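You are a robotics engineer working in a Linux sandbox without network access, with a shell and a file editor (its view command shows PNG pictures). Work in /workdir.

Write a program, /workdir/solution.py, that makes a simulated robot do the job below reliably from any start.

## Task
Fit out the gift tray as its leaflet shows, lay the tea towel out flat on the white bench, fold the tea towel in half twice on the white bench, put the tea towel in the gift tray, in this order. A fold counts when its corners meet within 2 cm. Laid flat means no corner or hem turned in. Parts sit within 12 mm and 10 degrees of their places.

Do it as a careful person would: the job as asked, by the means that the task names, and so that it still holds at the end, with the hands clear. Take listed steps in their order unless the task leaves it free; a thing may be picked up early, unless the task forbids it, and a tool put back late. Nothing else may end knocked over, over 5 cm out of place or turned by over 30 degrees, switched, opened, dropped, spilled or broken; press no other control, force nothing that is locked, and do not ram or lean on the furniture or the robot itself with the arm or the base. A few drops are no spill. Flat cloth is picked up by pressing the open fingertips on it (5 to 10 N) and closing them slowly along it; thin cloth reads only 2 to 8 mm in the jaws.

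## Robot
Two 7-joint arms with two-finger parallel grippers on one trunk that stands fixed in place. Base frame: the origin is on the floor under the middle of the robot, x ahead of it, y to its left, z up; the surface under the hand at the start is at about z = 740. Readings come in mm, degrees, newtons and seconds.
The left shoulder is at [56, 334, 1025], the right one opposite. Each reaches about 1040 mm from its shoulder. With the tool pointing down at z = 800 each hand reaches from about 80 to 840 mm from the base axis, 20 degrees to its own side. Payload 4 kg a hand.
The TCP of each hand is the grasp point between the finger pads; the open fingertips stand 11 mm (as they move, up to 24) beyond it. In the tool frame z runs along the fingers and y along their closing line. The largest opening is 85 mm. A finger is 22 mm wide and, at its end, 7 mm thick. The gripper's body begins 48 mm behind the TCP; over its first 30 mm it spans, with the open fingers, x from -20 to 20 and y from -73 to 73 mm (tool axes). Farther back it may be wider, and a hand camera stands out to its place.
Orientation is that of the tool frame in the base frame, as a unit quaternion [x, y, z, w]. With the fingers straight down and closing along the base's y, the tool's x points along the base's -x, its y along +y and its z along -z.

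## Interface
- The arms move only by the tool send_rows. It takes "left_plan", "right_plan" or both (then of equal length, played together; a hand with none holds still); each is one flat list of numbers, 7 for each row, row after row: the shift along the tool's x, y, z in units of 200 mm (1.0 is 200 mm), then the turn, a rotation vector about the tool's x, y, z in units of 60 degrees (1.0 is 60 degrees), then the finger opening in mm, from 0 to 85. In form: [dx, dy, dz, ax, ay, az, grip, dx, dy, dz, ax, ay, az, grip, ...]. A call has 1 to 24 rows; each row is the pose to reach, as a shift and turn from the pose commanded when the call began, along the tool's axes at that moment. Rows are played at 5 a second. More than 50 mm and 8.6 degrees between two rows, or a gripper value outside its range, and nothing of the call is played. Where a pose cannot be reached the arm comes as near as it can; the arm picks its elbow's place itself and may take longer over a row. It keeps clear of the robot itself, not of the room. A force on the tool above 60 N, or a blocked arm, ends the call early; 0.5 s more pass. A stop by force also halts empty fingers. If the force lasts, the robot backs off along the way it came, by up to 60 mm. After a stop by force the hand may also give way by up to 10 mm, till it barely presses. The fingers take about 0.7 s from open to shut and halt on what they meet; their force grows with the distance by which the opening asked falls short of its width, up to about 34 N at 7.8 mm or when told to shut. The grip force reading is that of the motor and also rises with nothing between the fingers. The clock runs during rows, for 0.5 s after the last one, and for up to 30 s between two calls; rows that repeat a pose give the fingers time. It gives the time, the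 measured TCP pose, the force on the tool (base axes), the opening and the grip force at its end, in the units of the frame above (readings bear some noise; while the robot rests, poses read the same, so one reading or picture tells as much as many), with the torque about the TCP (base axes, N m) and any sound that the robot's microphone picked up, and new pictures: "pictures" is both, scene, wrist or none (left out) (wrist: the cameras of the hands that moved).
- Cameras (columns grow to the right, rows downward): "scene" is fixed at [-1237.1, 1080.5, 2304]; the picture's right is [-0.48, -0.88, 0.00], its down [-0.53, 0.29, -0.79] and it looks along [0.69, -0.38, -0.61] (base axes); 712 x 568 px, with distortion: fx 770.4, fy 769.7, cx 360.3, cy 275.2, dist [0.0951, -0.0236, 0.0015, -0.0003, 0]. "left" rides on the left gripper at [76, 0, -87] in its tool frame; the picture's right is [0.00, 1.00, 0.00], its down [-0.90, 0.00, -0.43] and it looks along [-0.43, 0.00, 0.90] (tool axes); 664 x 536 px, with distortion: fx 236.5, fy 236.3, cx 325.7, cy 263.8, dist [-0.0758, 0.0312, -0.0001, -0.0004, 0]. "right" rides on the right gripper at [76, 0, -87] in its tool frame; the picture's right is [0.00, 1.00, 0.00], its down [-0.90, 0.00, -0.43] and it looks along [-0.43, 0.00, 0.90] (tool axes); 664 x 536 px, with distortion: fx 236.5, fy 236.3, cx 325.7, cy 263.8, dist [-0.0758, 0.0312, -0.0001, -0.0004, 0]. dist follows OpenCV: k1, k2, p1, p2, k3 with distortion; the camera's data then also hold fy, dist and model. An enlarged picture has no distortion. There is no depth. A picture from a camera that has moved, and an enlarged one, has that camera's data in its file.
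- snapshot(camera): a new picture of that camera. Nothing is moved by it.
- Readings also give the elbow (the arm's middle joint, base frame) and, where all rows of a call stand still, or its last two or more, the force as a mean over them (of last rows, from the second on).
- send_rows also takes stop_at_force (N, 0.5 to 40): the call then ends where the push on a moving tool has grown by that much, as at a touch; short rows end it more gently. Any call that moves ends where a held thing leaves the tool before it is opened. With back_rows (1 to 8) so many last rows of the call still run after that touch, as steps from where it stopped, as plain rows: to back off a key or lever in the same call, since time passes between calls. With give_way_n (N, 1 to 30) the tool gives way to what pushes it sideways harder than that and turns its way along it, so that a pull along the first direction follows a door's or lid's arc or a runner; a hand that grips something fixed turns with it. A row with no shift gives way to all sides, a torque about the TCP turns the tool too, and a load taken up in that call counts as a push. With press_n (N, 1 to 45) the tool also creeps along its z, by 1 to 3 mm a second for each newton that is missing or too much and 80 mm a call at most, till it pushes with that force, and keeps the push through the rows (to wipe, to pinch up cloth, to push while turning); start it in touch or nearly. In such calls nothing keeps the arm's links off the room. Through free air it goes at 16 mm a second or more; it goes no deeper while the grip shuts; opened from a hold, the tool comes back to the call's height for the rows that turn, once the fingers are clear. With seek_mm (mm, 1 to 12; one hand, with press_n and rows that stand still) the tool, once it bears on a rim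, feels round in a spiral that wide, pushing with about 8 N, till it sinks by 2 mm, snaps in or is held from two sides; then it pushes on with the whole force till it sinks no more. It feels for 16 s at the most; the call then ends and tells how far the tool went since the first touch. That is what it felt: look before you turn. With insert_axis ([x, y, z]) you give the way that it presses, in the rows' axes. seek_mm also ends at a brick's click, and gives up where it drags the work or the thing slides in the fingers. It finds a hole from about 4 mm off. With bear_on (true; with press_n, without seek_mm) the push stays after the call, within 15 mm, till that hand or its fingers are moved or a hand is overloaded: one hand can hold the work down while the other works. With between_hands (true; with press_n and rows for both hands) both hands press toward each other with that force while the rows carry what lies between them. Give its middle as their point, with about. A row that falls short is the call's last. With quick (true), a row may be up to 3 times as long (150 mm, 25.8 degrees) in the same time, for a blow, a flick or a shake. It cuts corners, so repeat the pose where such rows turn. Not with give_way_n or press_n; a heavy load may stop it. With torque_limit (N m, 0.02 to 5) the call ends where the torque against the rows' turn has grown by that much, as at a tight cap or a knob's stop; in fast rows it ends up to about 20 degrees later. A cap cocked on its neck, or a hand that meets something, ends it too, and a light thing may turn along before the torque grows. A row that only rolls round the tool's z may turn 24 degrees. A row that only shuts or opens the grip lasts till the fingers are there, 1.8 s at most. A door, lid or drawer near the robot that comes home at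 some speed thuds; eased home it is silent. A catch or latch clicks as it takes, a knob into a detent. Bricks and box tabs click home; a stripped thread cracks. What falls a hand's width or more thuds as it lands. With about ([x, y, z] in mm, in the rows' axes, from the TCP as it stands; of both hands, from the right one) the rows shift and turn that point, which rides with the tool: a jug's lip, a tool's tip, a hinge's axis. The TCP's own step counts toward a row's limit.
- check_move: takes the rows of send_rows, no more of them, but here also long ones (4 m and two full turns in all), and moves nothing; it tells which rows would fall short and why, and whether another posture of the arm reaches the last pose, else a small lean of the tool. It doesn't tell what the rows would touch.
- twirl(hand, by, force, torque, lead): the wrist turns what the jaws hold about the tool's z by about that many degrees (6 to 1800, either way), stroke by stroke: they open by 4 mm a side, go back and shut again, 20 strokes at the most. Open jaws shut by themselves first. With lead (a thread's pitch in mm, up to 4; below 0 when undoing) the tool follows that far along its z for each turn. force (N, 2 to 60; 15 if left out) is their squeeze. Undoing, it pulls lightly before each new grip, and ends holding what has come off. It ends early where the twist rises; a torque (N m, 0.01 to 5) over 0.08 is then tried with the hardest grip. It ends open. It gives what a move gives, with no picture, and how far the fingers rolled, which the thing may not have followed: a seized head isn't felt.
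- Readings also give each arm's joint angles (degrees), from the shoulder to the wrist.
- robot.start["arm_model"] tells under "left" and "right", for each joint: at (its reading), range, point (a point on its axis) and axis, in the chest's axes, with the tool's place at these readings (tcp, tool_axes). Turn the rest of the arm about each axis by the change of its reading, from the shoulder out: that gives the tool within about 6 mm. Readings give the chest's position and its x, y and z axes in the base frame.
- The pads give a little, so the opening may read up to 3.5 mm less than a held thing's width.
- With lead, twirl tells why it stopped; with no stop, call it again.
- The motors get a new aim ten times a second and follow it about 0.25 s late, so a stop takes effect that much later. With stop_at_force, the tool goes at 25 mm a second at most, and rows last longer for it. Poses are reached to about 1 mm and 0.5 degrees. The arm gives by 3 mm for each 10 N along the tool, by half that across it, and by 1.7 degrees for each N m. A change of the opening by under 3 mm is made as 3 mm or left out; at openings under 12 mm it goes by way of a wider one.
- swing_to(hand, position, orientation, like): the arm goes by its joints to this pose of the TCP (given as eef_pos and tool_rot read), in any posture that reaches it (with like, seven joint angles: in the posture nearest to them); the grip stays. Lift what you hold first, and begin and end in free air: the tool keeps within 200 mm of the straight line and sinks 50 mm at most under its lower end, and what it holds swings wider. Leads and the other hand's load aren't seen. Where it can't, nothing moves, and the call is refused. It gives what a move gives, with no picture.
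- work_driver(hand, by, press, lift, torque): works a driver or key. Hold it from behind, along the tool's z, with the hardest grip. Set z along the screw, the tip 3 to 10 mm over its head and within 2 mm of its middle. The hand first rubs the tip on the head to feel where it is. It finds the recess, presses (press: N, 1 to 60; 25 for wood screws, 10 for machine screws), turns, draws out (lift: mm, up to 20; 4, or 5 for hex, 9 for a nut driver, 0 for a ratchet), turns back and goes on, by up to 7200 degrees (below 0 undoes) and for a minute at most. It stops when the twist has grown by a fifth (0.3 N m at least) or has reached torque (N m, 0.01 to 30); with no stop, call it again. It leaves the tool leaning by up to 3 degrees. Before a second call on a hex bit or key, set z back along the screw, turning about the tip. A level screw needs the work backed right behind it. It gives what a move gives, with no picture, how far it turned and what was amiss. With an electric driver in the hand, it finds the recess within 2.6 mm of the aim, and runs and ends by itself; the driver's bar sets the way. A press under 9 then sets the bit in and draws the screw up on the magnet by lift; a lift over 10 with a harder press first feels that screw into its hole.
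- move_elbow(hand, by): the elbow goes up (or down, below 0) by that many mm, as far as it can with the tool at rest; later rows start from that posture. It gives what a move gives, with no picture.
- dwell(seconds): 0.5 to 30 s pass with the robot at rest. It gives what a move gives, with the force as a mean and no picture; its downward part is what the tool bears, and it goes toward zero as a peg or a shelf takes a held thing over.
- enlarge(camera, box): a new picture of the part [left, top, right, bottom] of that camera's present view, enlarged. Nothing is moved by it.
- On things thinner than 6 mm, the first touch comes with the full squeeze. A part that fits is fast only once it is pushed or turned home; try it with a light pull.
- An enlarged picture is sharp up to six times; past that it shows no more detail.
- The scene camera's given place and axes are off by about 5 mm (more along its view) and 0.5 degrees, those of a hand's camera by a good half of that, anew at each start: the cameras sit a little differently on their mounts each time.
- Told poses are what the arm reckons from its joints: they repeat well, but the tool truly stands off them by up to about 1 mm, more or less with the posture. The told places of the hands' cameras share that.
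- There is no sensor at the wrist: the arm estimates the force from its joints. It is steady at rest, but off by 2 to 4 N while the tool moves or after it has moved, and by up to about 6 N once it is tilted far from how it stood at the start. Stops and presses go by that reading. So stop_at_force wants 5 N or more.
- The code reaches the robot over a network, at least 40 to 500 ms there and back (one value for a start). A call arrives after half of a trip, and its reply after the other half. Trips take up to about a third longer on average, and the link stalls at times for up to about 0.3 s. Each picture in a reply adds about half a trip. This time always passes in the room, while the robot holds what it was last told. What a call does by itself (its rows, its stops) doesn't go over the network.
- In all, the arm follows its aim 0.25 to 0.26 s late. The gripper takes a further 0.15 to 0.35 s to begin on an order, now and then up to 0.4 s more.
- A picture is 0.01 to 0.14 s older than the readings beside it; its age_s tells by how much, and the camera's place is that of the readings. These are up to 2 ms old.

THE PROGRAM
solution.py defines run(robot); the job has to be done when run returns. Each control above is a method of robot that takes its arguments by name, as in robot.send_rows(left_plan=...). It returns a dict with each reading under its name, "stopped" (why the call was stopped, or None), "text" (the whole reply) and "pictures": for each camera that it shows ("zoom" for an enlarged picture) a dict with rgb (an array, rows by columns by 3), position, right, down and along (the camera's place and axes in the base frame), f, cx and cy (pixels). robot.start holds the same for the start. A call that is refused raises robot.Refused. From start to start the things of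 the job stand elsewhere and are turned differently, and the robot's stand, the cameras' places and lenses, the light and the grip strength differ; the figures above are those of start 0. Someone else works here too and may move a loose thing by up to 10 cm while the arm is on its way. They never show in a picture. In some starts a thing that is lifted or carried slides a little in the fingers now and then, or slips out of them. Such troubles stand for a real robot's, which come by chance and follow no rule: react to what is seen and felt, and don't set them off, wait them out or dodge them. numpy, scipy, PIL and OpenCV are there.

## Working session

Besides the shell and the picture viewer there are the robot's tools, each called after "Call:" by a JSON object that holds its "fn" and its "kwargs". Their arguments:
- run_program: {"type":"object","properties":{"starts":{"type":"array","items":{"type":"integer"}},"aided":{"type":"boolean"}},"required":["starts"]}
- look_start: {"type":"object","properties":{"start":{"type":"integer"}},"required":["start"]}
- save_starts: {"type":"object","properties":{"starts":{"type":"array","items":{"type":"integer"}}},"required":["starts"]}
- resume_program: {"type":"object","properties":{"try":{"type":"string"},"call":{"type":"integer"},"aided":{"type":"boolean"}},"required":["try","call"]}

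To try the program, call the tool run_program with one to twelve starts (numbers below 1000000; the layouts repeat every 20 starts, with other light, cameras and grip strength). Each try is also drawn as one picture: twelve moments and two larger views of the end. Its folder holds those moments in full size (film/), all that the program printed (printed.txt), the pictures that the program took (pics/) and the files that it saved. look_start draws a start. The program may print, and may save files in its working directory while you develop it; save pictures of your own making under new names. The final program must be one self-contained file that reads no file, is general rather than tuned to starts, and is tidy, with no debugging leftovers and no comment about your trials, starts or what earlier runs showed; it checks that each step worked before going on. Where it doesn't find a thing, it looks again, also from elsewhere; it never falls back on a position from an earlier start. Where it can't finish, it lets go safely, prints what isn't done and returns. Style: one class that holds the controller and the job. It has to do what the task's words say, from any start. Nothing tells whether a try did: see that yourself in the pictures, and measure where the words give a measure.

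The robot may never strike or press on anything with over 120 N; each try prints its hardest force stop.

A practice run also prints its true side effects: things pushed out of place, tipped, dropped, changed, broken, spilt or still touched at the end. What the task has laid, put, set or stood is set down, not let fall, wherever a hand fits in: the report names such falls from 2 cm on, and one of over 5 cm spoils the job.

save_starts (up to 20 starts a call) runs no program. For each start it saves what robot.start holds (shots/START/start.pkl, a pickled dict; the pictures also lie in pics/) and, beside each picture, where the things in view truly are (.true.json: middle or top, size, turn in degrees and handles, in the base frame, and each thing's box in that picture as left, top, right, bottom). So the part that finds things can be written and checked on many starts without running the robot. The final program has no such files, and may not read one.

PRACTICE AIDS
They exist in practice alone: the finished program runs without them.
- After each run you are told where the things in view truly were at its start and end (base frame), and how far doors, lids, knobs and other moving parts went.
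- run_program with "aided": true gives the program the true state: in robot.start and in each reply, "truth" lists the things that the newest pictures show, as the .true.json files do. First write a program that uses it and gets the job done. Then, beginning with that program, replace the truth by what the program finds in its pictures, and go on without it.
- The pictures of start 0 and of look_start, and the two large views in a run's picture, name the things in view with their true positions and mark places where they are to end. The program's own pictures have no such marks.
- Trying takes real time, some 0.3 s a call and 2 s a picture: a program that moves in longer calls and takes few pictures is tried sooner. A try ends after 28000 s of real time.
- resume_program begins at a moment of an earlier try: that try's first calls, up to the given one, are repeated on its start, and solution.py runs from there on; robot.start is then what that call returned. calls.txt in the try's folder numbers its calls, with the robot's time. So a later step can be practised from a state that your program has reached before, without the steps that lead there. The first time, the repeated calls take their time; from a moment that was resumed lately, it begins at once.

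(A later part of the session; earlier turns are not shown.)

```bash
cd /workdir; sed -n 1,300p dev/p/3towel.py
```

```text
    # The towel's room on the bench

    def spot(self, x, y, height=0.0):
        """A place given from the bench's near edge and from the tray's side."""
        return vec(self.edge + x, self.side + y, BENCH + height)

    def over(self, hand):
        return self.tip(hand) - self.spot(0, 0)

    def depth(self, y):
        """How far it is from the near edge to the leaflet's foot."""
        return np.polyval(self.foot, np.clip(y, 20, 370))

    def measure_bench(self):
        """Finds the tray's side, the bench's near edge and the parts board."""
        self.view_tray()
        self.side = max(self.in_tray(x, TRAY / 2 + 3, 0)[1] for x in (-TRAY / 2, TRAY / 2))
        pic = self.view((self.tray[0], self.side + 300), 1200)
        places = raster((self.tray[0] - 150, self.side + 220), (170, 200), 1)
        lightness = np.median(np.nan_to_num(tints(pic, places, BENCH)[..., 2], nan=-2), axis=1)
        self.edge = places[np.argmax(lightness > np.percentile(lightness, 70) - 0.25), 0, 0]
        places = raster(self.spot(200, 450)[:2], (170, 200), 2)
        tint = tints(pic, places, BENCH + 6, 1)
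        board = ndimage.binary_opening((tint[..., 2] < -0.55) & (tint[..., 0] < 0) & (tint[..., 1] > 0.02), iterations=3)
        self.board = places[board][:, 1].min(initial=self.side + 500) - self.side
        self.foot = vec(0, 365)

    def measure_leaflet(self, pic, cloth):
        """Finds the line where the leaflet meets the bench, beside what the towel hides of it."""
        places = raster(self.spot(330, 190)[:2], (130, 200), 2)
        groove = ndimage.gaussian_filter1d(tints(pic, places, BENCH)[..., 2], 1.0, axis=0, order=2)
        hidden = cKDTree(cloth).query(places, distance_upper_bound=10)[0] < 10
        slants, lines = straight_edge(np.where(hidden, 0.1, np.nan_to_num(groove).clip(0, 0.012) / 0.012))
        best = np.argmax(lines.max(1))
        row = np.argmax(lines[best] > 0.7 * lines.max())
        if lines.max() > 0.88 * self.groove:
            self.foot, self.groove = vec(slants[best], 200 + 2 * row - 190 * slants[best]), max(self.groove, lines.max())

    def make_room(self):
        """Nudges back the end of the leaflet that leaves too little room for the flat towel."""
        y = 70 if self.foot[0] > 0 else 330
        start = self.spot(self.depth(y) - 30, y, 14)
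        self.go('left', (*pose(start + 90 * UP, 180, -28), 0), pose(start, 180, -28), rest=1)
        self.go('left', self.shifted('left', vec(25 + min(332 - self.depth(y), 48), 0, 0)), step=8, stop_at_force=15)
        self.go('left', self.shifted('left', vec(-25, 0, 15)), self.shifted('left', vec(-25, 0, 100)))

    def look(self, hand='left', leaflet=False):
        """Looks down on the bench for the towel: the places that it covers, its stripes and its butterflies."""
        if hand == 'left' and not self.holding('right'):
            self.park('right')
        for x, y, z in ((235, 225, 1180), (200, 150, 1200)):
            pic = self.view(self.spot(x, y - 70 * (hand == 'right'))[:2], z - 40 * (hand == 'right'), 180, BROAD, hand)
            places = raster(self.spot(210, 300)[:2], (210, 297), 1.5)
            for again in (True, False)[not leaflet:]:
                towel = towel_in(pic, places, places[..., 0] < self.edge + self.depth(places[..., 1] - self.side) + 4)
                if again and len(towel[0]):
                    self.measure_leaflet(pic, towel[0])
            if len(towel[0]):
                return towel
        raise Stuck("the tea towel isn't on the bench")

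    def off_leaflet(self, at, axes, opening=0):
        x, y, z = (at + hull(opening) @ axes.T - self.spot(0, 0)).T
        behind_tray = self.tray[0] - self.edge + TRAY / 2 + 45
        return np.all(z > 2 * (x - np.maximum(self.depth(y), behind_tray * (y < 0))))

    def clear(self, at, axes, opening):
        """Whether the hand has its fingertips over the bench and keeps off the tray, the leaflet and the parts board."""
        x, y, z = (at + hull(opening) @ axes.T - self.spot(0, 0)).T
        tray = (y < 0) & (np.abs(x + self.edge - self.tray[0]) < TRAY / 2 + 12)
        tops = np.max([50 * tray, 10 * (y > self.board - 2), 28 * (y > self.board + 25)], axis=0)
        return x[:4].min() > -6 and not np.any((tops > 0) & (z < tops)) and self.off_leaflet(at, axes, opening)

    # Handling cloth

    def bear(self, ways, **options):
        """Moves hands that hold the cloth."""
        if not self.move(ways, **options) or not all(map(self.holding, ways)):
            raise Stuck("the tea towel was lost on the way")

    def hold(self, ways, **options):
        """Takes the cloth through each hand's (x, y, height, yaw) waypoints."""
        self.bear({hand: [reaching(hand, self.spot(*point[:3]), point[3]) for point in way] for hand, way in ways.items()}, **options)

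    def line(self):
        """Where the middle of the line from the right hand to the left one is, and its bearing."""
        return vec((self.over('left') + self.over('right'))[:2] / 2, bearing(self.tip('left') - self.tip('right')))

    def take_line(self, roll=0):
        """Notes how far apart the hands are and how they stand to the line between them, but for that roll."""
        self.span = self.apart()
        self.stance = {hand: turned(vec(-roll, 0, 0)) @ turned(-self.line()[2] * UP) @ self.axes[hand] for hand in HANDS}

    def line_ways(self, way):
        """Each hand's poses that take the line through (x, y, bearing, height, roll) waypoints; the hands turn and roll with it."""
        ways = {hand: [] for hand in HANDS}
        for x, y, angle, height, roll in way:
            for hand in HANDS:
                axes = turned(angle * UP) @ turned(vec(roll, 0, 0)) @ self.stance[hand]
                tip = self.spot(*(vec(x, y) + SIDE[hand] * self.span / 2 * heading(angle)), height)
                ways[hand].append(eased(hand, tip - TIP * axes[:, 2], axes, free=self.off_leaflet))
        return ways

    def carry_line(self, way):
        self.bear(self.line_ways(way), step=25, rest=1)

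    def touching(self, hand, place, yaws, opening=50, lean=0):
        """Pose with both open fingertips just over place, as near to that lean as arm and room allow; None if there is none."""
        for yaw in yaws:
            for angle in sorted(range(-34, 35, 2), key=lambda angle: abs(angle - lean)):
                at, axes = pose(vec(place, BENCH + 2 + 11 * abs(heading(angle)[1])), yaw, angle)
                if strain(hand, at, axes, 704) < 2 and abs(twist(hand, at, axes)) < 135 and self.clear(at, axes, opening):
                    return at, axes, opening

    def at_corner(self, hand, corner, slants=(0,), insets=(38, 57)):
        """Pose for pinching up a corner with the fingers closing along its first hem, or at a slant to it; else None."""
        point, closing, ridge = corner
        yaw = wrapped(ridge, 180 + bearing(point - SHOULDER[hand][:2]), 180)
        for slant in slants:
            for inset in insets:
                touch = self.touching(hand, point + inset * heading(closing) + STRIPE * heading(ridge), yaw + slant + vec(0, 180))
                if touch:
                    return touch

    def press(self, poses, force):
        """Sets each hand's fingertips down at its pose."""
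        if not all(poses.values()):
            raise Stuck("the tea towel lies out of reach")
        middle = np.mean([at for at, _, _ in poses.values()], axis=0)
        aside = {hand: 25 * unit(at - middle) * (np.linalg.norm(at - middle) < 115) for hand, (at, _, _) in poses.items()}
        if not self.move({hand: [(at + 75 * UP + aside[hand], axes, opening), (at - 6 * axes[:, 2], axes)]
                          for hand, (at, axes, opening) in poses.items()}):
            raise Stuck("the hands don't get down to the bench")
        self.play({hand: [self.shifted(hand, 0)] * 7 for hand in poses}, press_n=force)
        self.yaw.update({hand: bearing(self.axes[hand][:, 1]) - 90 for hand in poses})

    def stroke(self, poses, drags, force=5):
        """Drags what lies under each hand's pose along the bench."""
        self.press(poses, force)
        count = 3 + int(max(map(np.linalg.norm, drags.values())) / 8)
        self.play({hand: [self.shifted(hand, vec(min(1, k / count) * vec(drags[hand]), 0)) for k in range(1, count + 2)] for hand in poses},
                  press_n=force)
        self.move({hand: [self.shifted(hand, 90 * UP)] for hand in poses})

    def nip(self, hands, force=8):
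        """Closes the pressed fingers on the cloth and lifts it a little; tells which hands have missed it."""
        self.play({hand: [self.shifted(hand, 0, self.grip[hand] * share) for share in (0.8, 0.6, 0.4, 0.2, 0, 0)] for hand in hands}, press_n=force)
        self.play({hand: [self.shifted(hand, height * UP) for height in (2.5, 2.5, 2.5, 8, 16, 25)] for hand in hands})
        return [hand for hand in hands if not self.holding(hand)]

    def pinch(self, poses, force=8):
        """Pinches up the cloth under each hand's pose."""
        for _ in range(2):
            self.press(poses, force)
            poses = {hand: poses[hand] for hand in self.nip(poses, force)}
            if not poses:
                return
        raise Stuck("the tea towel wasn't pinched up")

    def pinch_corners(self, corners):
        self.pinch({hand: self.at_corner(hand, corner, (0, 30, -30, 60, -60)) for hand, corner in corners.items()})

    def open_fingers(self, hands, opening):
        """Opens the fingers without their digging into what lies below."""
        self.play({hand: [self.shifted(hand, UP * share * opening / 2 * abs(self.axes[hand][2, 1]), opening) for share in (0.5, 1, 1)]
                   for hand in hands})

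    def release(self, *hands):
        self.open_fingers(hands, 42)
        ways = {hand: [self.shifted(hand, height * UP) for height in (15, 90)] for hand in hands}
        if not self.move(ways):
            self.move({hand: way[1:] for hand, way in ways.items()})

    def put_down(self):
        """Sets down in the middle of the towel's room whatever the hands still hold, and takes them away."""
        hands = list(filter(self.holding, HANDS))
        self.move({hand: [self.shifted(hand, 0, 0 if hand in hands else 42)] * 2
                   + [self.shifted(hand, UP * max(0, 130 - self.over(hand)[2]))] for hand in HANDS})
        for hand in HANDS:
            if hand not in hands and self.axes[hand][2, 2] > -0.4:
                self.go(hand, self.shifted(hand, 150 * UP))
                self.swing(hand, *self.abreast(hand, 270))
            if hand not in hands and (hand == 'right' or hands):
                self.park(hand)
        if hands:
            half = np.clip(self.apart() / 2, 95, 130) * (len(hands) - 1)
            self.move({hand: [self.abreast(hand, half, 220)] for hand in hands})
            self.move({hand: [reaching(hand, self.spot(190, 220 + SIDE[hand] * half, height), FACING[hand]) for height in (480, 30)]
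                       for hand in hands})
            self.release(*hands)

    def apart(self):
        return np.linalg.norm(self.tip('left') - self.tip('right'))

    def stretch(self, most):
        """Draws the hands apart till the cloth between them is taut; tells how far apart they may be."""
        middle, line = (self.tip('left') + self.tip('right')) / 2, unit(self.tip('left') - self.tip('right'))
        pulls, span = [], self.apart()
        while True:
            pulls.append((vec(self.reply['right_wrist_force']) - self.reply['left_wrist_force']) @ line / 2)
            if pulls[-1] - min(pulls) > 2.7 or span > most or not all(map(self.holding, HANDS)):
                return span - 7
            span += 8
            self.move({hand: [self.shifted(hand, middle + SIDE[hand] * span / 2 * line - self.tip(hand))] for hand in HANDS}, rest=1)

    def draw_pair(self, way, y, span, **options):
        """Takes the middle of the line between the hands through (x, height) waypoints."""
        self.hold({hand: [(x, y + SIDE[hand] * span / 2, height, self.yaw[hand]) for x, height in way] for hand in HANDS}, **options)

    def settle(self):
        self.read(self.robot.dwell(seconds=1.5))

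    # Getting hold of a long hem

    def abreast(self, hand, out=140, y=275):
        return reaching(hand, vec(480, y + SIDE[hand] * out, 1280), FACING[hand])

    def lift_heap(self, cloth, stripes):
        """Pinches up with the left hand the sharpest corner that it can get at, or else any part of the towel."""
        corners = [(point, *hems[::order]) for point, *hems in tips(cloth, stripes) for order in (1, -1)
                   if point[0] < self.edge + min(self.depth(point[1] - self.side) - 25, 270)]
        inner = cloth[np.argsort(np.linalg.norm(cloth - self.spot(165, 230)[:2], axis=1))[::300]]
        corners += [(point - (STRIPE, 38), 90, 0) for point in inner]
        self.pinch_corners({'left': next((corner for corner in corners if self.at_corner('left', corner)), corners[0])})
        self.hold({'left': [(*self.over('left')[:2], 100, self.yaw['left'])]})

    def lowest_point(self, holder):
        """Brings the hanging towel's lowest point to the height of the other hand's camera and finds it from two sides."""
        hand, (place, way, _, asides) = OTHER[holder], HANGING[holder]
        eyes, points = [], []
        for _ in range(10):
            eye = vec(place + asides[0] * heading(way + 90) - 280 * heading(way), EYE - CAMERA[0])
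            self.go(hand, level(eye, way, CAMERA[2]), rest=2)
            if not self.holding(holder):
                break
            pic = self.picture(hand)
            point = hanging_tip(pic, place, way, asides[0] - 15 if hand == 'right' else 140)
            rise = min(-60 if point is None else 45 if point[2] < EYE + 8 else EYE + 30 - point[2], HIGHEST - self.tip(holder)[2])
            if point is None or abs(rise) > 20 and not points:
                eyes, points = [], []
                self.go(holder, self.shifted(holder, rise * UP), step=25)
                continue
            eyes, points, asides = eyes[-1:] + [pic['position']], points[-1:] + [point], asides[::-1]
            if len(points) == 2 and np.linalg.norm(crossing(eyes, points)[:2] - place) < 150:
                return crossing(eyes, points)
        raise Stuck("the hanging tea towel's lowest corner wasn't seen")

    def take_lowest(self, holder, height):
        """Lets the towel hang from one hand and grips its lowest corner with the other; tells how far down that was."""
        hand, (place, way, joints, _) = OTHER[holder], HANGING[holder]
        self.go(hand, (*self.abreast(hand, 270), 85))
        self.swing(hand, *level(vec(place, 1090), way, 200), joints)
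        hang = pose(vec(place, height), 180 + bearing(place - SHOULDER[holder][:2]) - 90 * SIDE[holder], 0, 75 * SIDE[holder])
        if holder == 'left':
            self.go(holder, hang)
        else:
            self.swing(holder, *hang, (49, 15, 0, 50, 0, 40, 90))
        self.settle()
        for _ in range(3):
            corner = self.lowest_point(holder) + 20 * UP
            self.go(hand, level(corner - 45 * UP, way, 60), level(corner - 25 * UP, way, 10), level(corner, way, -4), step=25, rest=1)
            self.play({hand: [self.shifted(hand, 0, 0)] * 5})
            if self.holding(hand):
                length = np.linalg.norm(self.at['left'] - self.at['right'])
                self.move({hand: [self.abreast(hand, np.clip(length / 2 - 5, 90, 140))] for hand in HANDS})
                return length
            self.go(hand, self.shifted(hand, -40 * (UP + self.axes[hand][:, 2]), 85))
        raise Stuck("the hanging tea towel's lowest corner wasn't gripped")

    def take_diagonal(self):
        """Goes hand after hand to the lowest corner till the hands hold opposite corners; tells how far these are apart."""
        holder = 'left'
        for count in range(5):
            length = self.take_lowest(holder, HIGHEST if count else 1450)
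            if not self.holding(OTHER[holder]):
                break
            if length > 470 - 8 * count and self.holding(holder):
                return length
            self.play({holder: [self.shifted(holder, 0, 60)] * 4})
            holder = OTHER[holder]
        raise Stuck("opposite corners of the tea towel weren't found")

    def take_hem(self, span):
        """Lays the towel down doubled along its diagonal and gets hold of both ends of the long hem that lies on top."""
        far, self.yaw = min(370, self.depth(200), self.depth(370)) - 5, dict(FACING)
        self.draw_pair([(far, 310)], 35 + span / 2, span - 10, rest=2)
        span = self.stretch(500)
        self.draw_pair([(far, 268), (far - 60, 235), (90, 60)], 35 + span / 2, span, step=28)
        self.hold({'left': [(70, 35 + span, 40, FACING['left'])], 'right': [(70, 35, 14, FACING['right'])]})
        self.release('right')
        cloth, stripes, _ = self.look('right', leaflet=True)
        if sum(extent(stripe) ** 2 * np.sign(np.subtract(*ends(stripe))[0]) for stripe in stripes[:4]) < 0:
            self.pinch_corners({'right': outermost(cloth, stripes, -30)})
            return
        self.pinch_corners({'right': outermost(cloth, stripes, -100)})
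        self.release('left')
        cloth = cloth[cloth[:, 1] < self.side + self.board]
        self.pinch_corners({'left': outermost(cloth[cloth[:, 0] >= min(self.edge + 135, cloth[:, 0].max())], stripes, 30)})
```

```bash
cd /workdir; sed -n 300,600p dev/p/3towel.py
```

```text
    # Laying the towel out

    def lay_by_hem(self, way):
        """Lets the towel hang from its held hem and lays it down, away from the robot (way 1) or toward it (-1)."""
        room, middle = min(self.depth(0), self.depth(TOWEL[1]), 365), min(self.board + 19, 500) / 2
        turn = 90 - self.line()[2]
        lifts = {hand: (*self.over(hand)[:2], 70, self.yaw[hand]) for hand in HANDS}
        self.yaw = {hand: yaw + turn * (yaw != FACING[hand]) for hand, yaw in self.yaw.items()}
        start, span = -16 if way > 0 else room - 5, min(self.apart() - 5, 395)
        self.hold({hand: [lifts[hand], (170, middle + SIDE[hand] * span / 2, 375, self.yaw[hand])] for hand in HANDS}, rest=2)
        span = self.stretch(420)
        self.draw_pair([(start, 338)], middle, span, step=28)
        self.settle()
        if way < 0:
            end, path = 26, [(start, 310), (start - 75, 265), (61, 60)]
        else:
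            # The free hem goes down past the bench's edge, so that it is drawn up onto the bench and can't turn in.
            end = min(room - 6, 335) - STRIPE
            path = [(start, 255), (start + 70, 240), (end - 35, 60)]
        self.draw_pair(path, middle, span, step=28)
        self.set_down({hand: vec(end, middle + SIDE[hand] * span / 2) for hand in HANDS}, way)

    def set_down(self, places, way):
        """Sets the held hem down backward and inward, so that its corners trail out, and drags it on to the places."""
        self.hold({hand: [(*(place - (14 * way, 0)), 45, self.yaw[hand])] for hand, place in places.items()}, step=28)
        poses = {hand: self.touching(hand, self.spot(*place)[:2] - (0, 9 * SIDE[hand]), [self.yaw[hand]], 40) for hand, place in places.items()}
        if all(poses.values()) and self.move({hand: [(at - 3 * axes[:, 2] - (28 * way, 17 * SIDE[hand], 0), axes)]
                                              for hand, (at, axes, _) in poses.items()}, step=12):
            self.play({hand: [self.shifted(hand, share * vec(28 * way, 43 * SIDE[hand], 0), opening) for share, opening in zip(
                (0, 0, 0, 0.15, 0.32, 0.5, 0.68, 0.85, 1, 1), (0, 0, 14, 28, 42, 42, 42, 42, 42, 42))] for hand in HANDS}, press_n=4)
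        self.release(*HANDS)

    def smooth(self, cloth, hem, narrow):
        """Strokes the corners of a long hem outward, to draw out the pleats that the fingers have left."""
        poses, drags = {}, {}
        for (hand, (point, along, across)), lack in zip(hem_corners(cloth, hem)[0].items(), np.clip(narrow, 0, 12)):
            poses[hand] = next(filter(None, (self.touching(hand, point + inset * heading(along) + STRIPE * heading(across),
                                                           [wrapped(across, 180, 180)], 0) for inset in (12, 24, 36))), None)
            drags[hand] = -(TOWEL[1] + 3 - extent(hem)) / 2 * heading(along) - lack * heading(across)
        self.stroke(poses, drags)

    def unfurl(self):
        """Gets the towel that hangs from the left hand by a long hem, and lays it down."""
        self.go('left', self.abreast('left'))
        self.take_hem(self.take_diagonal())
        self.lay_by_hem(-1)

    def spread(self):
        """Lays the towel out flat; gives its stripes, the far one first, and its butterflies."""
        lays, strokes, squared, nudged = 0, [], 0, False
        for count in range(40):
            if self.reply['t'] > PATIENCE:
                break
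            cloth, stripes, marks = self.look(leaflet=count < 2 or nudged)
            hems = sorted((stripe for stripe in stripes[:2] if extent(stripe) > 280), key=lambda stripe: -stripe[:, 0].mean())
            flaws = [flaw(cloth, hem) for hem in hems]
            laid = len(hems) == 2 and lies_square(hems)
            if laid and max(*flaws, narrowing(hems).max() - 4) < np.interp(squared, (0, 3, 8, 14), (5, 8, 8.5, 12)):
                return hems, marks
            squared += laid
            nudged = count > 0 and not self.room_made and min(self.depth(0), self.depth(TOWEL[1])) < 318
            if nudged:
                self.room_made, self.groove = True, 0.4
                self.make_room()
                continue
            try:
                if laid and narrowing(hems).max() < 22 and len(strokes) < 4:
                    pleated = [flaws[k] < 50 and corner_gap(cloth, hems[k]) <= 7 for k in (0, 1)]
                    k = np.argmax(flaws) if all(pleated) else 0
                    if (all(pleated) or pleated[0] and flaws[0] > 8) and all(flaws[k] < was - 2 for hem, was in strokes if hem == k):
                        strokes.append((k, flaws[k]))
                        self.smooth(cloth, hems[k], narrowing(hems))
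                        continue
                strokes = []
                for k in np.argsort(np.maximum(flaws, 8), kind='stable')[:2 * (lays < 6)]:
                    corners, beyond = hem_corners(cloth, hems[k])
                    if flaws[k] < 30 and all(self.at_corner(hand, corners[hand]) for hand in HANDS):
                        lays += 1
                        self.pinch_corners(corners)
                        self.lay_by_hem(-1 if beyond else 1)
                        break
                else:
                    lays = 0
                    self.lift_heap(cloth, stripes)
                    self.unfurl()
            except Stuck as trouble:
                self.note(trouble)
                self.put_down()
        raise Stuck("the tea towel isn't laid flat")

    # Folding the towel and putting it away

    def look_folded(self):
        cloth, stripes, _ = self.look()
        return cloth[cloth[:, 1] > self.side + 24], stripes

    def look_in_tray(self):
        """Looks for the towel in the tray's wide bay, where it has to lie clear of the divider."""
        self.park('right')
        pic, local, axes = self.view_tray(), raster((0, -32), (138, 108), 1.5), (heading(self.skew), heading(self.skew + 90))
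        inside = (np.abs(local) < TRAY / 2 - 2).all(-1) & (local[..., 1] < SLOT - 3)
        cloth, stripes, _ = towel_in(pic, self.tray + local @ axes, inside, TRAY_FLOOR + 6, 0.145)
        if not len(cloth) or np.sum((cloth - self.tray) @ axes[1] > SLOT - 6) > 20 or not self.divider_shows(pic):
            raise Stuck("the tea towel doesn't lie flat in the gift tray")
        return cloth, stripes

    def bring_in_reach(self, corners, marks):
        """Draws the flat towel toward the tray till the right hand can pinch its middle; tells where its corners then count."""
        middles = corners.mean(1)
        way = next((way for way in range(0, 130, 10) if self.touching('right', middles[1] - (0, way - 8), [180])), 0)
        if not way:
            return corners
        self.stroke({hand: self.touching(hand, (max(middle[0], self.edge + 75), middle[1] - 45), [270], 30) for hand, middle in zip(HANDS, middles)},
                    {hand: (0, -way - 14) for hand in HANDS}, 8)
        return followed(corners, marks, self.look()[2])

    def lay_folded(self, x, hang, end):
        """Lets the towel hang by that much from the held line, and trails it onto the bench with the fold at y = end."""
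        self.carry_line([(x, 330, 0, hang + 35, 60), (x, 410, 0, hang + 18, 70)])
        self.settle()
        self.carry_line([(x, 295, 0, hang - 22, 65), (x, end + 40, 0, 25, 50), (x, end, 0, 9, 50)])
        self.open_fingers(HANDS, 31)
        self.move(self.line_ways([(x, end - 22, 0, 40, 48), (x, end - 22, 0, 140, 25)]))

    def fold_once(self, corners, marks):
        """Lifts the flat towel by the middles of its long hems and lays it down doubled, the fold toward the tray."""
        corners = self.bring_in_reach(corners, marks)
        yaw = bearing((corners[:, 0] - corners[:, 1]).sum(0)) + 90
        self.pinch({hand: self.touching(hand, middle, [yaw]) for hand, middle in zip(HANDS, corners.mean(1))}, 11)
        self.take_line()
        self.carry_line([(*self.line(), 60, 22)])
        self.span = max(self.span, self.stretch(self.span + 10))
        self.lay_folded(min(172, self.depth(100) - 166, self.depth(370) - 166), 200, 125)

    def doubled(self):
        """Checks the first fold by its outline; gives the places that the towel covers."""
        cloth, _ = self.look_folded()
        _, size, _, gap = oblong(cloth)
        if not (-12 < size[0] - DOUBLED[0] < self.leeway - 8.5 and -8 < size[1] - DOUBLED[1] < self.leeway - 8 and gap < 25):
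            raise Stuck("the doubled tea towel's corners don't meet")
        return cloth

    def drawn_in(self, hem, turn):
        """By how much the left hand's pinch has shortened the doubled towel's outline along its short hems."""
        places = hem + raster((0, -28), (185, 12), 1) @ (heading(turn), heading(turn + 90))
        stripes = purple(tints(self.picture('left'), places, BENCH + 3, 0.8))
        rows = np.flatnonzero(stripes.mean(1) > 0.3)
        return TOWEL[0] - 2 * STRIPE + 6 - np.ptp(rows) if len(rows) else 0

    def pinch_doubled(self, cloth):
        """Pinches up the doubled towel at the ends of its middle line, till the lower layer comes along at the hems too."""
        middle, _, turn, _ = oblong(cloth)
        out = heading(turn + 90)
        along = (cloth[np.abs((cloth - middle) @ heading(turn)) < 25] - middle) @ out
        hem, fold = middle + np.percentile(along, 99.7) * out, middle + np.percentile(along, 0.3) * out
        poses = {'right': self.touching('right', fold + 10 * out, [270 + turn])}
        for inset, force in ((20, 11), (23, 15), (14, 11), (20, 15)):
            touch = self.touching('left', hem - inset * out, [270 + turn], 50, 18)
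            self.pinch(dict(poses, left=touch), force)
            if self.drawn_in(hem, turn) > 22 and self.width('left') < 7.5:
                return self.take_line()
            self.go('left', (touch[0] - 3 * touch[1][:, 2], touch[1]))
            self.play({'left': [self.shifted('left', 0, opening) for opening in (0, 0, 0, 12, 25, 38, 50, 50, 50)]}, press_n=4)
            poses = {}
        raise Stuck("the doubled tea towel's lower layer doesn't come along")

    def fold_again(self):
        """Turns the doubled towel, held by its middle line, and lays it down with the new fold toward the tray."""
        start, x = self.line(), np.clip(self.depth(200) - 190, 135, 200)
        self.carry_line([(*(start + share * ((x, 110, 0) - start)), 190, 25 * share) for share in np.linspace(0, 1, 7)])
        self.lay_folded(x, 150, 150)

    def even_up(self, look, surface):
        """Draws the top layer of the folded towel till its corner meets the others; gives the places that the towel covers."""
        for last in (False, False, False, True):
            cloth, stripes = look()
            corner, way, lack = quarter(cloth, stripes)
            excess = oblong(cloth)[1] - FOLDED
            if excess.max() > 30 or excess.min() < -14:
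                break
            miss = np.hypot(max(abs(lack[0]), excess[0]), max(lack[1], excess[1] - 5))
            if miss < 9 or (last or lack[1] < 8) and miss < self.leeway:
                return cloth
            if last or lack[1] < 8:
                break
            self.tug(corner - 20 * heading(way) - STRIPE * heading(way + 90), (lack - (0, 2)) @ (heading(way), heading(way + 90)), surface)
        raise Stuck("the folded tea towel's corners don't meet")

    def tug(self, place, shift, surface):
        """Draws the top layer along with a light touch of the shut fingers."""
        at, axes = eased('left', *pose(vec(place, surface + 6), 180), free=self.off_leaflet)
        self.go('left', (at + 60 * UP, axes, 0), (at + 15 * UP, axes), rest=1)
        self.go('left', (at, axes), (at + vec(shift, 0), axes), (at + vec(shift, 12), axes), step=6)
        self.go('left', self.shifted('left', 70 * UP))

    def grip_fold(self, cloth, depth=26):
        """Holds the folded towel down beside its last fold with one finger of each hand, while the other turns the fold up."""
        middle, _, turn, _ = oblong(cloth)
        along, out, opening, poses = heading(turn), heading(turn + 90), depth + 12, {}
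        for hand in HANDS:
            place = middle + SIDE[hand] * 86 * along
            fold = np.percentile((cloth[np.abs((cloth - place) @ along) < 14] - place) @ out, 0.5)
            poses[hand] = (*pose(vec(place + (fold + depth - opening / 2) * out, BENCH + 9), 180 + turn, 0, 7), opening)
        self.press(poses, 8)
        shares = vec(np.linspace(0, 1, 8)[1:], 1, 1)
        self.play({hand: [self.shifted(hand, -self.axes[hand][:, 1] * min(share * opening, opening - 8) / 2, opening * (1 - share))
                          for share in shares] for hand in HANDS}, press_n=8)
        self.take_line(7)

    def lift_fold(self):
        self.carry_line([(*self.line(), 25, 7), (*(self.line() + (0, 45, 0)), 85, 10)])

    def leave_fold(self):
        """Lets the fold sink away from the finger that stays over the layers."""
        across = vec(heading(self.line()[2] + 90), 0)
        rows = ((0, 0, 0), (4, 0, 14), (8, 0, 22), (11, 0, 28), (11, 0, 28), (11, 10, 28), (11, 35, 28), (11, 65, 28), (11, 95, 28))
        self.play({hand: [self.shifted(hand, z * UP - y * across, opening) for y, z, opening in rows] for hand in HANDS})

    def stow(self, depth=26):
        """Draws the folded towel over the boxes into the tray's wide bay."""
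        end = depth - 114
        self.carry_line([(*self.line(), 230, 15)] + [
            (*(self.in_tray(0, y, 0) - self.spot(0, 0))[:2], self.skew, height, roll)
            for y, height, roll in ((215, 230, 15), (185, 158, 15), (95, 160, 15), (20, 118, 10), (end + 43, 55, 3), (end, 15, 0))])
        self.leave_fold()

    def fetch(self):
        """If the towel lies in the tray, takes it out by one of its butterflies and lays it on the bench."""
        self.park('right')
        pic, places = self.view_tray(), raster(self.tray, TRAY / 2, 1.5)
        printed = places[ndimage.binary_opening(green(tints(pic, places, TRAY_FLOOR + 12, 0.8)), iterations=2)]
        if not len(printed):
            return
        place = printed[np.argmin(np.linalg.norm(printed - self.in_tray(0, -32, 0)[:2], axis=1))]
        self.go('left', (*pose(vec(place, PART_TOP + 25), 180), 50))
        self.go('left', pose(vec(place, TRAY_FLOOR), 180), step=12, stop_at_force=12)
        self.play({'left': [self.shifted('left', 0)] * 4}, press_n=8)
        if self.nip(['left']):
            raise Stuck("the tea towel wasn't pinched up")
        self.go('left', self.shifted('left', 330 * UP))
        self.unfurl()

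    # The job

    def fit_out(self):
        """Puts into the tray those of the leaflet's parts that don't show at their places."""
        pic = self.view_tray()
        if not self.divider_shows(pic):
            self.fit_in_divider()
        for colour in BOXES:
            if not self.box_shows(pic, colour):
                self.fit_in_box(colour)

    def fold_and_stow(self):
        """One go at the towel; raises Stuck as soon as a step hasn't come out well enough."""
        self.done = 1
        hems, marks = self.spread()
        self.done, self.leeway = 2, np.interp(self.reply['t'], (PATIENCE / 3, PATIENCE), (15, 19))
        self.fold_once(np.array([ends(hem) for hem in hems]), marks)
        self.pinch_doubled(self.doubled())
        self.fold_again()
        cloth = self.even_up(self.look_folded, BENCH)
        self.done = 3
        self.put_away(cloth)
        self.even_up(self.look_in_tray, TRAY_FLOOR)
        self.done = 4

    def put_away(self, cloth):
        self.view_tray()
        self.grip_fold(cloth)
        self.lift_fold()
        self.stow()

    def work(self):
        self.survey()
        self.fit_out()
        self.measure_bench()
        while self.done < len(STEPS):
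            try:
                if self.done:
                    self.fetch()
                    self.fit_out()
                self.fold_and_stow()
            except Stuck as trouble:
                self.note(trouble)
                self.put_down()
                if self.reply['t'] > PATIENCE:
                    raise
```

```bash
cd /workdir/dev; cat dbg.py fbase.py g6.py; cat mk.sh; cat ed1.py
```

```text
import pickle, time, sys
np.set_printoptions(precision=1, suppress=True, linewidth=200)
LOG = open('log.txt', 'w')
_print = print
def print(*a):
    _print(*a, file=LOG, flush=True)
SHORT = {'purple card divider': 'div', 'pink notelet box': 'pink', 'blue seal box': 'blue', 'yellow peg box': 'yellow', 'gift tray': 'tray', 'tea towel': 'towel', 'gift set leaflet': 'leaflet', 'gift parts board': 'board'}
class Spy:
    def __init__(self, robot):
        self.r = robot; self.start = robot.start; self.Refused = robot.Refused; self.truth = {}; self.n = 0; self.tag = ''; self.calls = 0; self.job = None; self.t = 0
        self.take(robot.start)
    def take(self, r):
        self.t = r.get('t', self.t)
        for t in r.get('truth') or []:
            if 'centre' in t:
                o = self.truth.get(t['name'])
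                if o and t['name'] != 'tea towel' and (np.linalg.norm(np.subtract(o['centre'], t['centre'])) > 2.5 or abs(o['tilt'] - t['tilt']) > 2):
                    print('      [%s %s y%d t%d]' % (SHORT.get(t['name']), np.array(t['centre'], int), t['yaw'], t['tilt']))
                self.truth[t['name']] = t
    def __getattr__(self, name):
        f = getattr(self.r, name)
        def call(**k):
            try: r = f(**k)
            except self.Refused as e:
                print('   refused', name, str(e)[:200]); raise
            self.take(r); self.calls += 1
            if time.time() - T0 > LIMIT: print("TIME UP"); raise SystemExit
            if r.get('stopped'): print('   #%d stopped:' % self.calls, r['stopped'][:110].split("; the comm")[0][8:])
            for cam, p in (r.get('pictures') or {}).items():
                self.n += 1
                q = dict(p); q['rgb'] = cv2.imencode('.jpg', np.ascontiguousarray(p['rgb']), [cv2.IMWRITE_JPEG_QUALITY, 98, cv2.IMWRITE_JPEG_SAMPLING_FACTOR, cv2.IMWRITE_JPEG_SAMPLING_FACTOR_444])[1]
                keep = {a: b for a, b in vars(self.job).items() if a not in ('robot', 'reply')}
                pickle.dump(dict(pic=q, truth=dict(self.truth), tag=self.tag, args=k, job=keep, call=self.calls), open('cap%03d_%s.pkl' % (self.n, self.tag), 'wb'))
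            return r
        return call
def brief(x):
    if isinstance(x, (tuple, list)): return '(' + ' '.join(brief(y) for y in x) + ')'
    if isinstance(x, dict): return '{..}' if 'rgb' in x or len(x) > 4 else '{' + ' '.join('%s:%s' % (k[0], brief(v)) for k, v in x.items()) + '}'
    if isinstance(x, np.ndarray): return str(x) if x.size < 5 else 'R(y%.1f t%.0f)' % (bearing(x[:, 0]), np.degrees(np.arccos(min(1, abs(x[2, 2]))))) if x.shape == (3, 3) else str(x.round().astype(int).tolist()) if x.size <= 12 else 'arr'
    if isinstance(x, (float, np.floating)): return '%.1f' % x
    return str(x)[:60]
class Dbg(GiftJob):
    def __init__(self, robot):
        super().__init__(Spy(robot)); self.robot.job = self
    def true(self, name): return self.robot.truth.get(name)
    def picture(self, hand, box=None):
        f = sys._getframe(1)
        while f.f_code.co_name in ('view', '<listcomp>', 'traced', 'overviews'): f = f.f_back
        self.robot.tag = f.f_code.co_name.replace('_', '')
        return super().picture(hand, box)
    def scene(self, tag):
        self.robot.tag = tag; self.robot.snapshot(camera='scene')
    def show(self, tag, h):
        s = self.reply
        print('#%d' % self.robot.calls, tag, 't', s['t'], h[0], self.tip(h).round(1), 'F', s[h + '_wrist_force'], 'w', s[h + '_grip_width'], 'gf', s[h + '_grasp_force'])
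    def play(self, paths, **o):
        ok = super().play(paths, **o)
        if not ok and not self.reply['stopped']:
            for h, p in paths.items(): print('   #%d short' % self.robot.calls, h, self.at[h].round(), 'for', p[-1][0].round(), np.round(self.reply[h + '_joint angles']))
        return ok
    def corners(self):
        t = self.true('tea towel')
        if not t: return
        c = np.array(t['own_corners'])
        print('     true', c.astype(int).tolist(), t['lies_open'], 'top', t['top_z'])
        return c
def trace(*names):
    for n in names:
        def make(n):
            f = getattr(Dbg, n)
            def traced(self, *a, **k):
                r = f(self, *a, **k)
                print('#%d t%d' % (self.robot.calls, self.robot.t), n, brief(a)[:110], '->', brief(r)[:150], *(('tray', self.tray, brief(self.skew)) if n in ('rim_seen', 'survey') else ()))
                return r
            setattr(Dbg, n, traced)
        make(n)
T0, LIMIT = time.time(), 2400
T0, LIMIT = time.time(), 2700
def pairs(c): return [int(np.linalg.norm(c[i] - c[j])) for i, j in ((0, 1), (3, 2), (0, 3), (1, 2), (0, 2), (1, 3))]
def ints(a): return str(np.round(np.array(a, float)).astype(int).tolist()).replace(' ', '')
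class T(Dbg):
    fails = 0
    def note(self, e):
        print('#%d t%d !! %s' % (self.robot.calls, self.robot.t, e)); self.fails += 1
        if self.fails > 14: raise SystemExit
    def tc(self): return np.array(self.true('tea towel')['own_corners']) - self.spot(0, 0)
    def joints(self, h): return h[0] + ints(self.reply[h + '_joint angles'])
    def look(self, hand='left', leaflet=False):
        cloth, stripes, marks = super().look(hand, leaflet); m, s, a, g = oblong(cloth); t = self.true('tea towel'); c = self.tc()
        print('#%d t%d look%s' % (self.robot.calls, self.robot.t, hand[0]), ints(s), 'a%.0f' % a, ['%d/%d' % (extent(p), flaw(cloth, p)) for p in sorted(stripes[:2], key=lambda p: -p[:, 0].mean()) if extent(p) > 100],
              'n' + ints(narrowing(stripes[:2])) if len(stripes) > 1 and extent(stripes[1]) > 280 else '', 'm%d' % len(marks), '|', t['lies_open'], ints(c), ints(pairs(c)))
        return cloth, stripes, marks
    def press(self, poses, force):
        super().press(poses, force); self.z = {h: self.over(h)[2] for h in poses}
    def play(self, paths, **o):
        r = super().play(paths, **o)
        if o.get("press_n", 0) > 6: self.w = {h: self.width(h) for h in HANDS}
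        return r
    def nip(self, hands, force=8):
        r = super().nip(hands, force)
        print('#%d   pinch' % self.robot.calls, *['%s %s y%d l%d z%.0f w%.1f>%.1f' % (h[0], ints(self.over(h)[:2]), self.yaw.get(h, 0) % 360, np.degrees(np.arccos(min(1, -self.axes[h][2, 2]))), getattr(self, 'z', {}).get(h, 0), self.w[h], self.width(h)) for h in hands])
        return r
    def swing(self, hand, at, axes, like=None):
        r = super().swing(hand, at, axes, like)
        if not r or like is not None and np.abs(np.subtract(like, self.reply[hand + '_joint angles'])).max() > 35: print('      swing', r, self.joints(hand))
        return r
    def lowest_point(self, holder):
        try: p = super().lowest_point(holder)
        except Stuck as e:
            if not self.holding(holder): raise
            p = None
        c = self.tc() + self.spot(0, 0); low = c[np.argmin(c[:, 2])]
        print('#%d t%d  low' % (self.robot.calls, self.robot.t), holder[0], 'z%d' % self.tip(holder)[2], 'err', None if p is None else ints(p - low), ints(low - self.tip(holder)))
        return low if p is None or np.linalg.norm(p - low) > 60 else p
    def take_lowest(self, holder, height):
        r = super().take_lowest(holder, height)
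        print('#%d   grab L%d' % (self.robot.calls, r), 'w%.1f' % self.width(OTHER[holder])); return r
    def stretch(self, b):
        a = self.apart(); r = super().stretch(b); print('      stretch %d -> %d' % (a, r)); return r
    def lay_by_hem(self, way):
        print('      LAY', way); super().lay_by_hem(way)
    def stroke(self, poses, drags, force=5):
        print('      STROKE', sys._getframe(1).f_code.co_name, *[h[0] + ints(p[0][:2] - self.spot(0, 0)[:2]) + '+' + ints(drags[h]) for h, p in poses.items() if p]); super().stroke(poses, drags, force)
    def make_room(self):
        print('      MAKE ROOM', self.foot * (100, 1)); super().make_room()
LIMIT = 3400
trace('find_divider', 'raise_divider', 'is_down', 'find_box', 'take', 'push_box', 'set_aside', 'fetch')
class X(T):
    cycles = 2
    def snap(self, tag, *hands):
        for h in hands: self.robot.tag = tag; self.robot.enlarge(camera=h, box=[226, 200, 426, 350])
    def offs(self, order, n=2):
        c = self.tc(); return ' '.join(ints(c[a, :n] - c[b, :n]) for a, b in order)
    def worst(self, order):
        c = self.tc(); return max(np.linalg.norm(c[a] - c[b]) for a, b in order)
    def stack(self, n=2):
        c = self.tc(); return ints(c[self.layers[1:], :n] - c[self.layers[0], :n])
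    def drawn_in(self, hem, turn):
        r = super().drawn_in(hem, turn); c = self.tc(); w = [np.linalg.norm(c[a] - c[b]) for a, b in self.two]; both = w[1] < w[0] + 22 and w[1] < 292
        print('#%d TRIAL' % self.robot.calls, 'seen %d' % r, 'BOTH' if both else 'ONE', 'w%.1f' % self.width('left'))
        return r
    def fold_once(self, corners, marks):
        c = self.tc()
        k = [[np.argmin(np.linalg.norm(c[:, :2] + self.spot(0, 0)[:2] - p, axis=1)) for p in row] for row in corners]   # [far, near][left, right]
        self.one = [(k[0][1], k[0][0]), (k[1][1], k[1][0])]; self.two = [(k[1][0], k[0][0]), (k[1][1], k[0][1])]
        self.layers = [k[0][0], k[0][1], k[1][1], k[1][0]]
        print('FLAT t%d foot' % self.robot.t, self.foot * (100, 1), self.true('tea towel')['lies_open'])
        super().fold_once(corners, marks)
    def doubled(self):
        cloth, _ = self.look_folded(); _, size, _, gap = oblong(cloth)
        print('FOLD1 t%d' % self.robot.t, size, 'gap %d' % gap, 'true', self.offs(self.one))
        if self.worst(self.one) > 32: raise Stuck('fold 1 bad')
        return cloth
    def probe(self, place, way, surface):
        at, axes = eased('left', *pose(vec(place, surface + 10), 180 + way), free=self.off_leaflet)
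        self.go('left', (at + 25 * UP, axes, 0), (at, axes), rest=1); f = self.reply['left_wrist_force'][2]
        self.play({'left': [self.shifted('left', 0)] * 7}, press_n=6); z = self.tip('left')[2] - surface
        out = '%.1f(F%.1f>%.1f l%d)' % (z, f, self.reply['left_wrist_force'][2], np.degrees(np.arccos(min(1, -axes[2, 2]))))
        self.go('left', (at + 25 * UP, axes)); return out
    def report(self, tag, cloth, stripes):
        try: corner, way, lack = quarter(cloth, stripes)
        except Stuck: corner, way, lack = None, 0, vec(99, 99)
        print(tag, '#%d t%d' % (self.robot.calls, self.robot.t), 'worst %d' % self.worst(self.one + self.two), 'stack', self.stack(), 'z', ints(self.tc()[self.layers, 2]), 'bottom', ints(self.tc()[self.layers[0], :2] + self.spot(0, 0)[:2] - self.tray), 'top %d' % (self.true('tea towel')['top_z'] - 740), 'excess', ints(oblong(cloth)[1] - FOLDED), 'lack', ints(lack))
        return corner, way, lack
    def even_up(self, look, surface):
        tag = self.stage
        for n in range(4):
            try: cloth, stripes = look()
            except Stuck:
                print(tag, 'REFUSED', self.stack(), 'z', ints(self.tc()[self.layers, 2]), ints(self.tc()[self.layers[0], :2] + self.spot(0, 0)[:2] - self.tray)); raise
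            corner, way, lack = self.report(tag, cloth, stripes); tag = '  TUGGED'
            if corner is None or self.worst(self.one + self.two) > 60: raise Stuck('worn')
            axes = np.array([heading(way), heading(way + 90)])
            if n == 0 and self.rng.integers(2) or lack[1] < 8 or n == 3:
                outer = corner + lack.clip(0) @ axes
                print('     probe corner', self.probe(outer - vec(5, 9) @ axes, way, surface), 'inside', self.probe(outer - vec(35, 40) @ axes, way, surface), 'finger from', ints(self.tc()[self.layers, :2] + self.spot(0, 0)[:2] - outer + 16))
            if lack[1] < 8 or n == 3: return cloth
            z = (7.5, 6, 4)[self.rng.integers(3)]; print('     tug z%.1f' % z, ints(lack - (0, 2)))
            self.tug(corner - 20 * axes[0] - STRIPE * axes[1], (lack - (0, 2)) @ axes, surface + z - 6)
    def fold_again(self):
        super().fold_again(); self.stage = 'FOLD2'
    def grip_it(self, cloth):
        self.depth_ = (26, 26, 22)[self.rng.integers(3)]
        self.grip_fold(cloth, self.depth_); self.snap('shut', 'left')
        print('#%d GRIP' % self.robot.calls, self.depth_, 'z %.1f %.1f' % tuple(self.z.values()), 'w %.1f %.1f' % (self.width('left'), self.width('right')), self.stack())
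        self.lift_fold(); print('      lifted w %.1f %.1f' % (self.width('left'), self.width('right')))
    def put_away(self, cloth):
        x = np.clip(self.depth(200) - 190, 135, 200)
        if self.rng.integers(2):
            self.grip_it(cloth); hang = 156 - self.depth_
            self.carry_line([(x, 330, 0, hang + 50, 15), (x, 410, 0, hang + 32, 15)]); self.settle()
            print('      hang w %.1f %.1f' % (self.width('left'), self.width('right')), self.stack(3))
            self.carry_line([(x, 295, 0, hang - 10, 15), (x, 193, 0, 50, 3), (x, 150, 0, 11, 0)]); self.leave_fold(); self.stage = 'RELAID'
            cloth = self.even_up(self.look_folded, BENCH)
        self.view_tray(); self.grip_it(cloth); self.stow(self.depth_); self.stage = 'STOWED'
    def fold_and_stow(self):
        super().fold_and_stow(); print('DONE'); self.done = 3
        if time.time() - T0 > LIMIT - 700: raise SystemExit
def run(robot):
    j = X(robot); j.rng = np.random.default_rng(int(j.at['left'][0] * 10))
    try: j.work()
    except SystemExit: pass
    except Exception:
        import traceback; print(traceback.format_exc()[-1500:])
#!/bin/bash
cd /workdir/dev; cat p/[0-8]*.py dbg.py "$@" > ../solution.py; python3 -c "compile(open('../solution.py').read(),'s','exec')"
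import re
def sub(f, a, b):
    s = open(f).read(); assert s.count(a) == 1, (f, a[:60], s.count(a)); open(f, 'w').write(s.replace(a, b))
def between(f, a, b, new):
    s = open(f).read(); i = s.index(a); j = s.index(b, i) if b else len(s); open(f, 'w').write(s[:i] + new + s[j:])
H, M, R, W = 'p/0head.py', 'p/1move.py', 'p/2tray.py', 'p/3towel.py'
```

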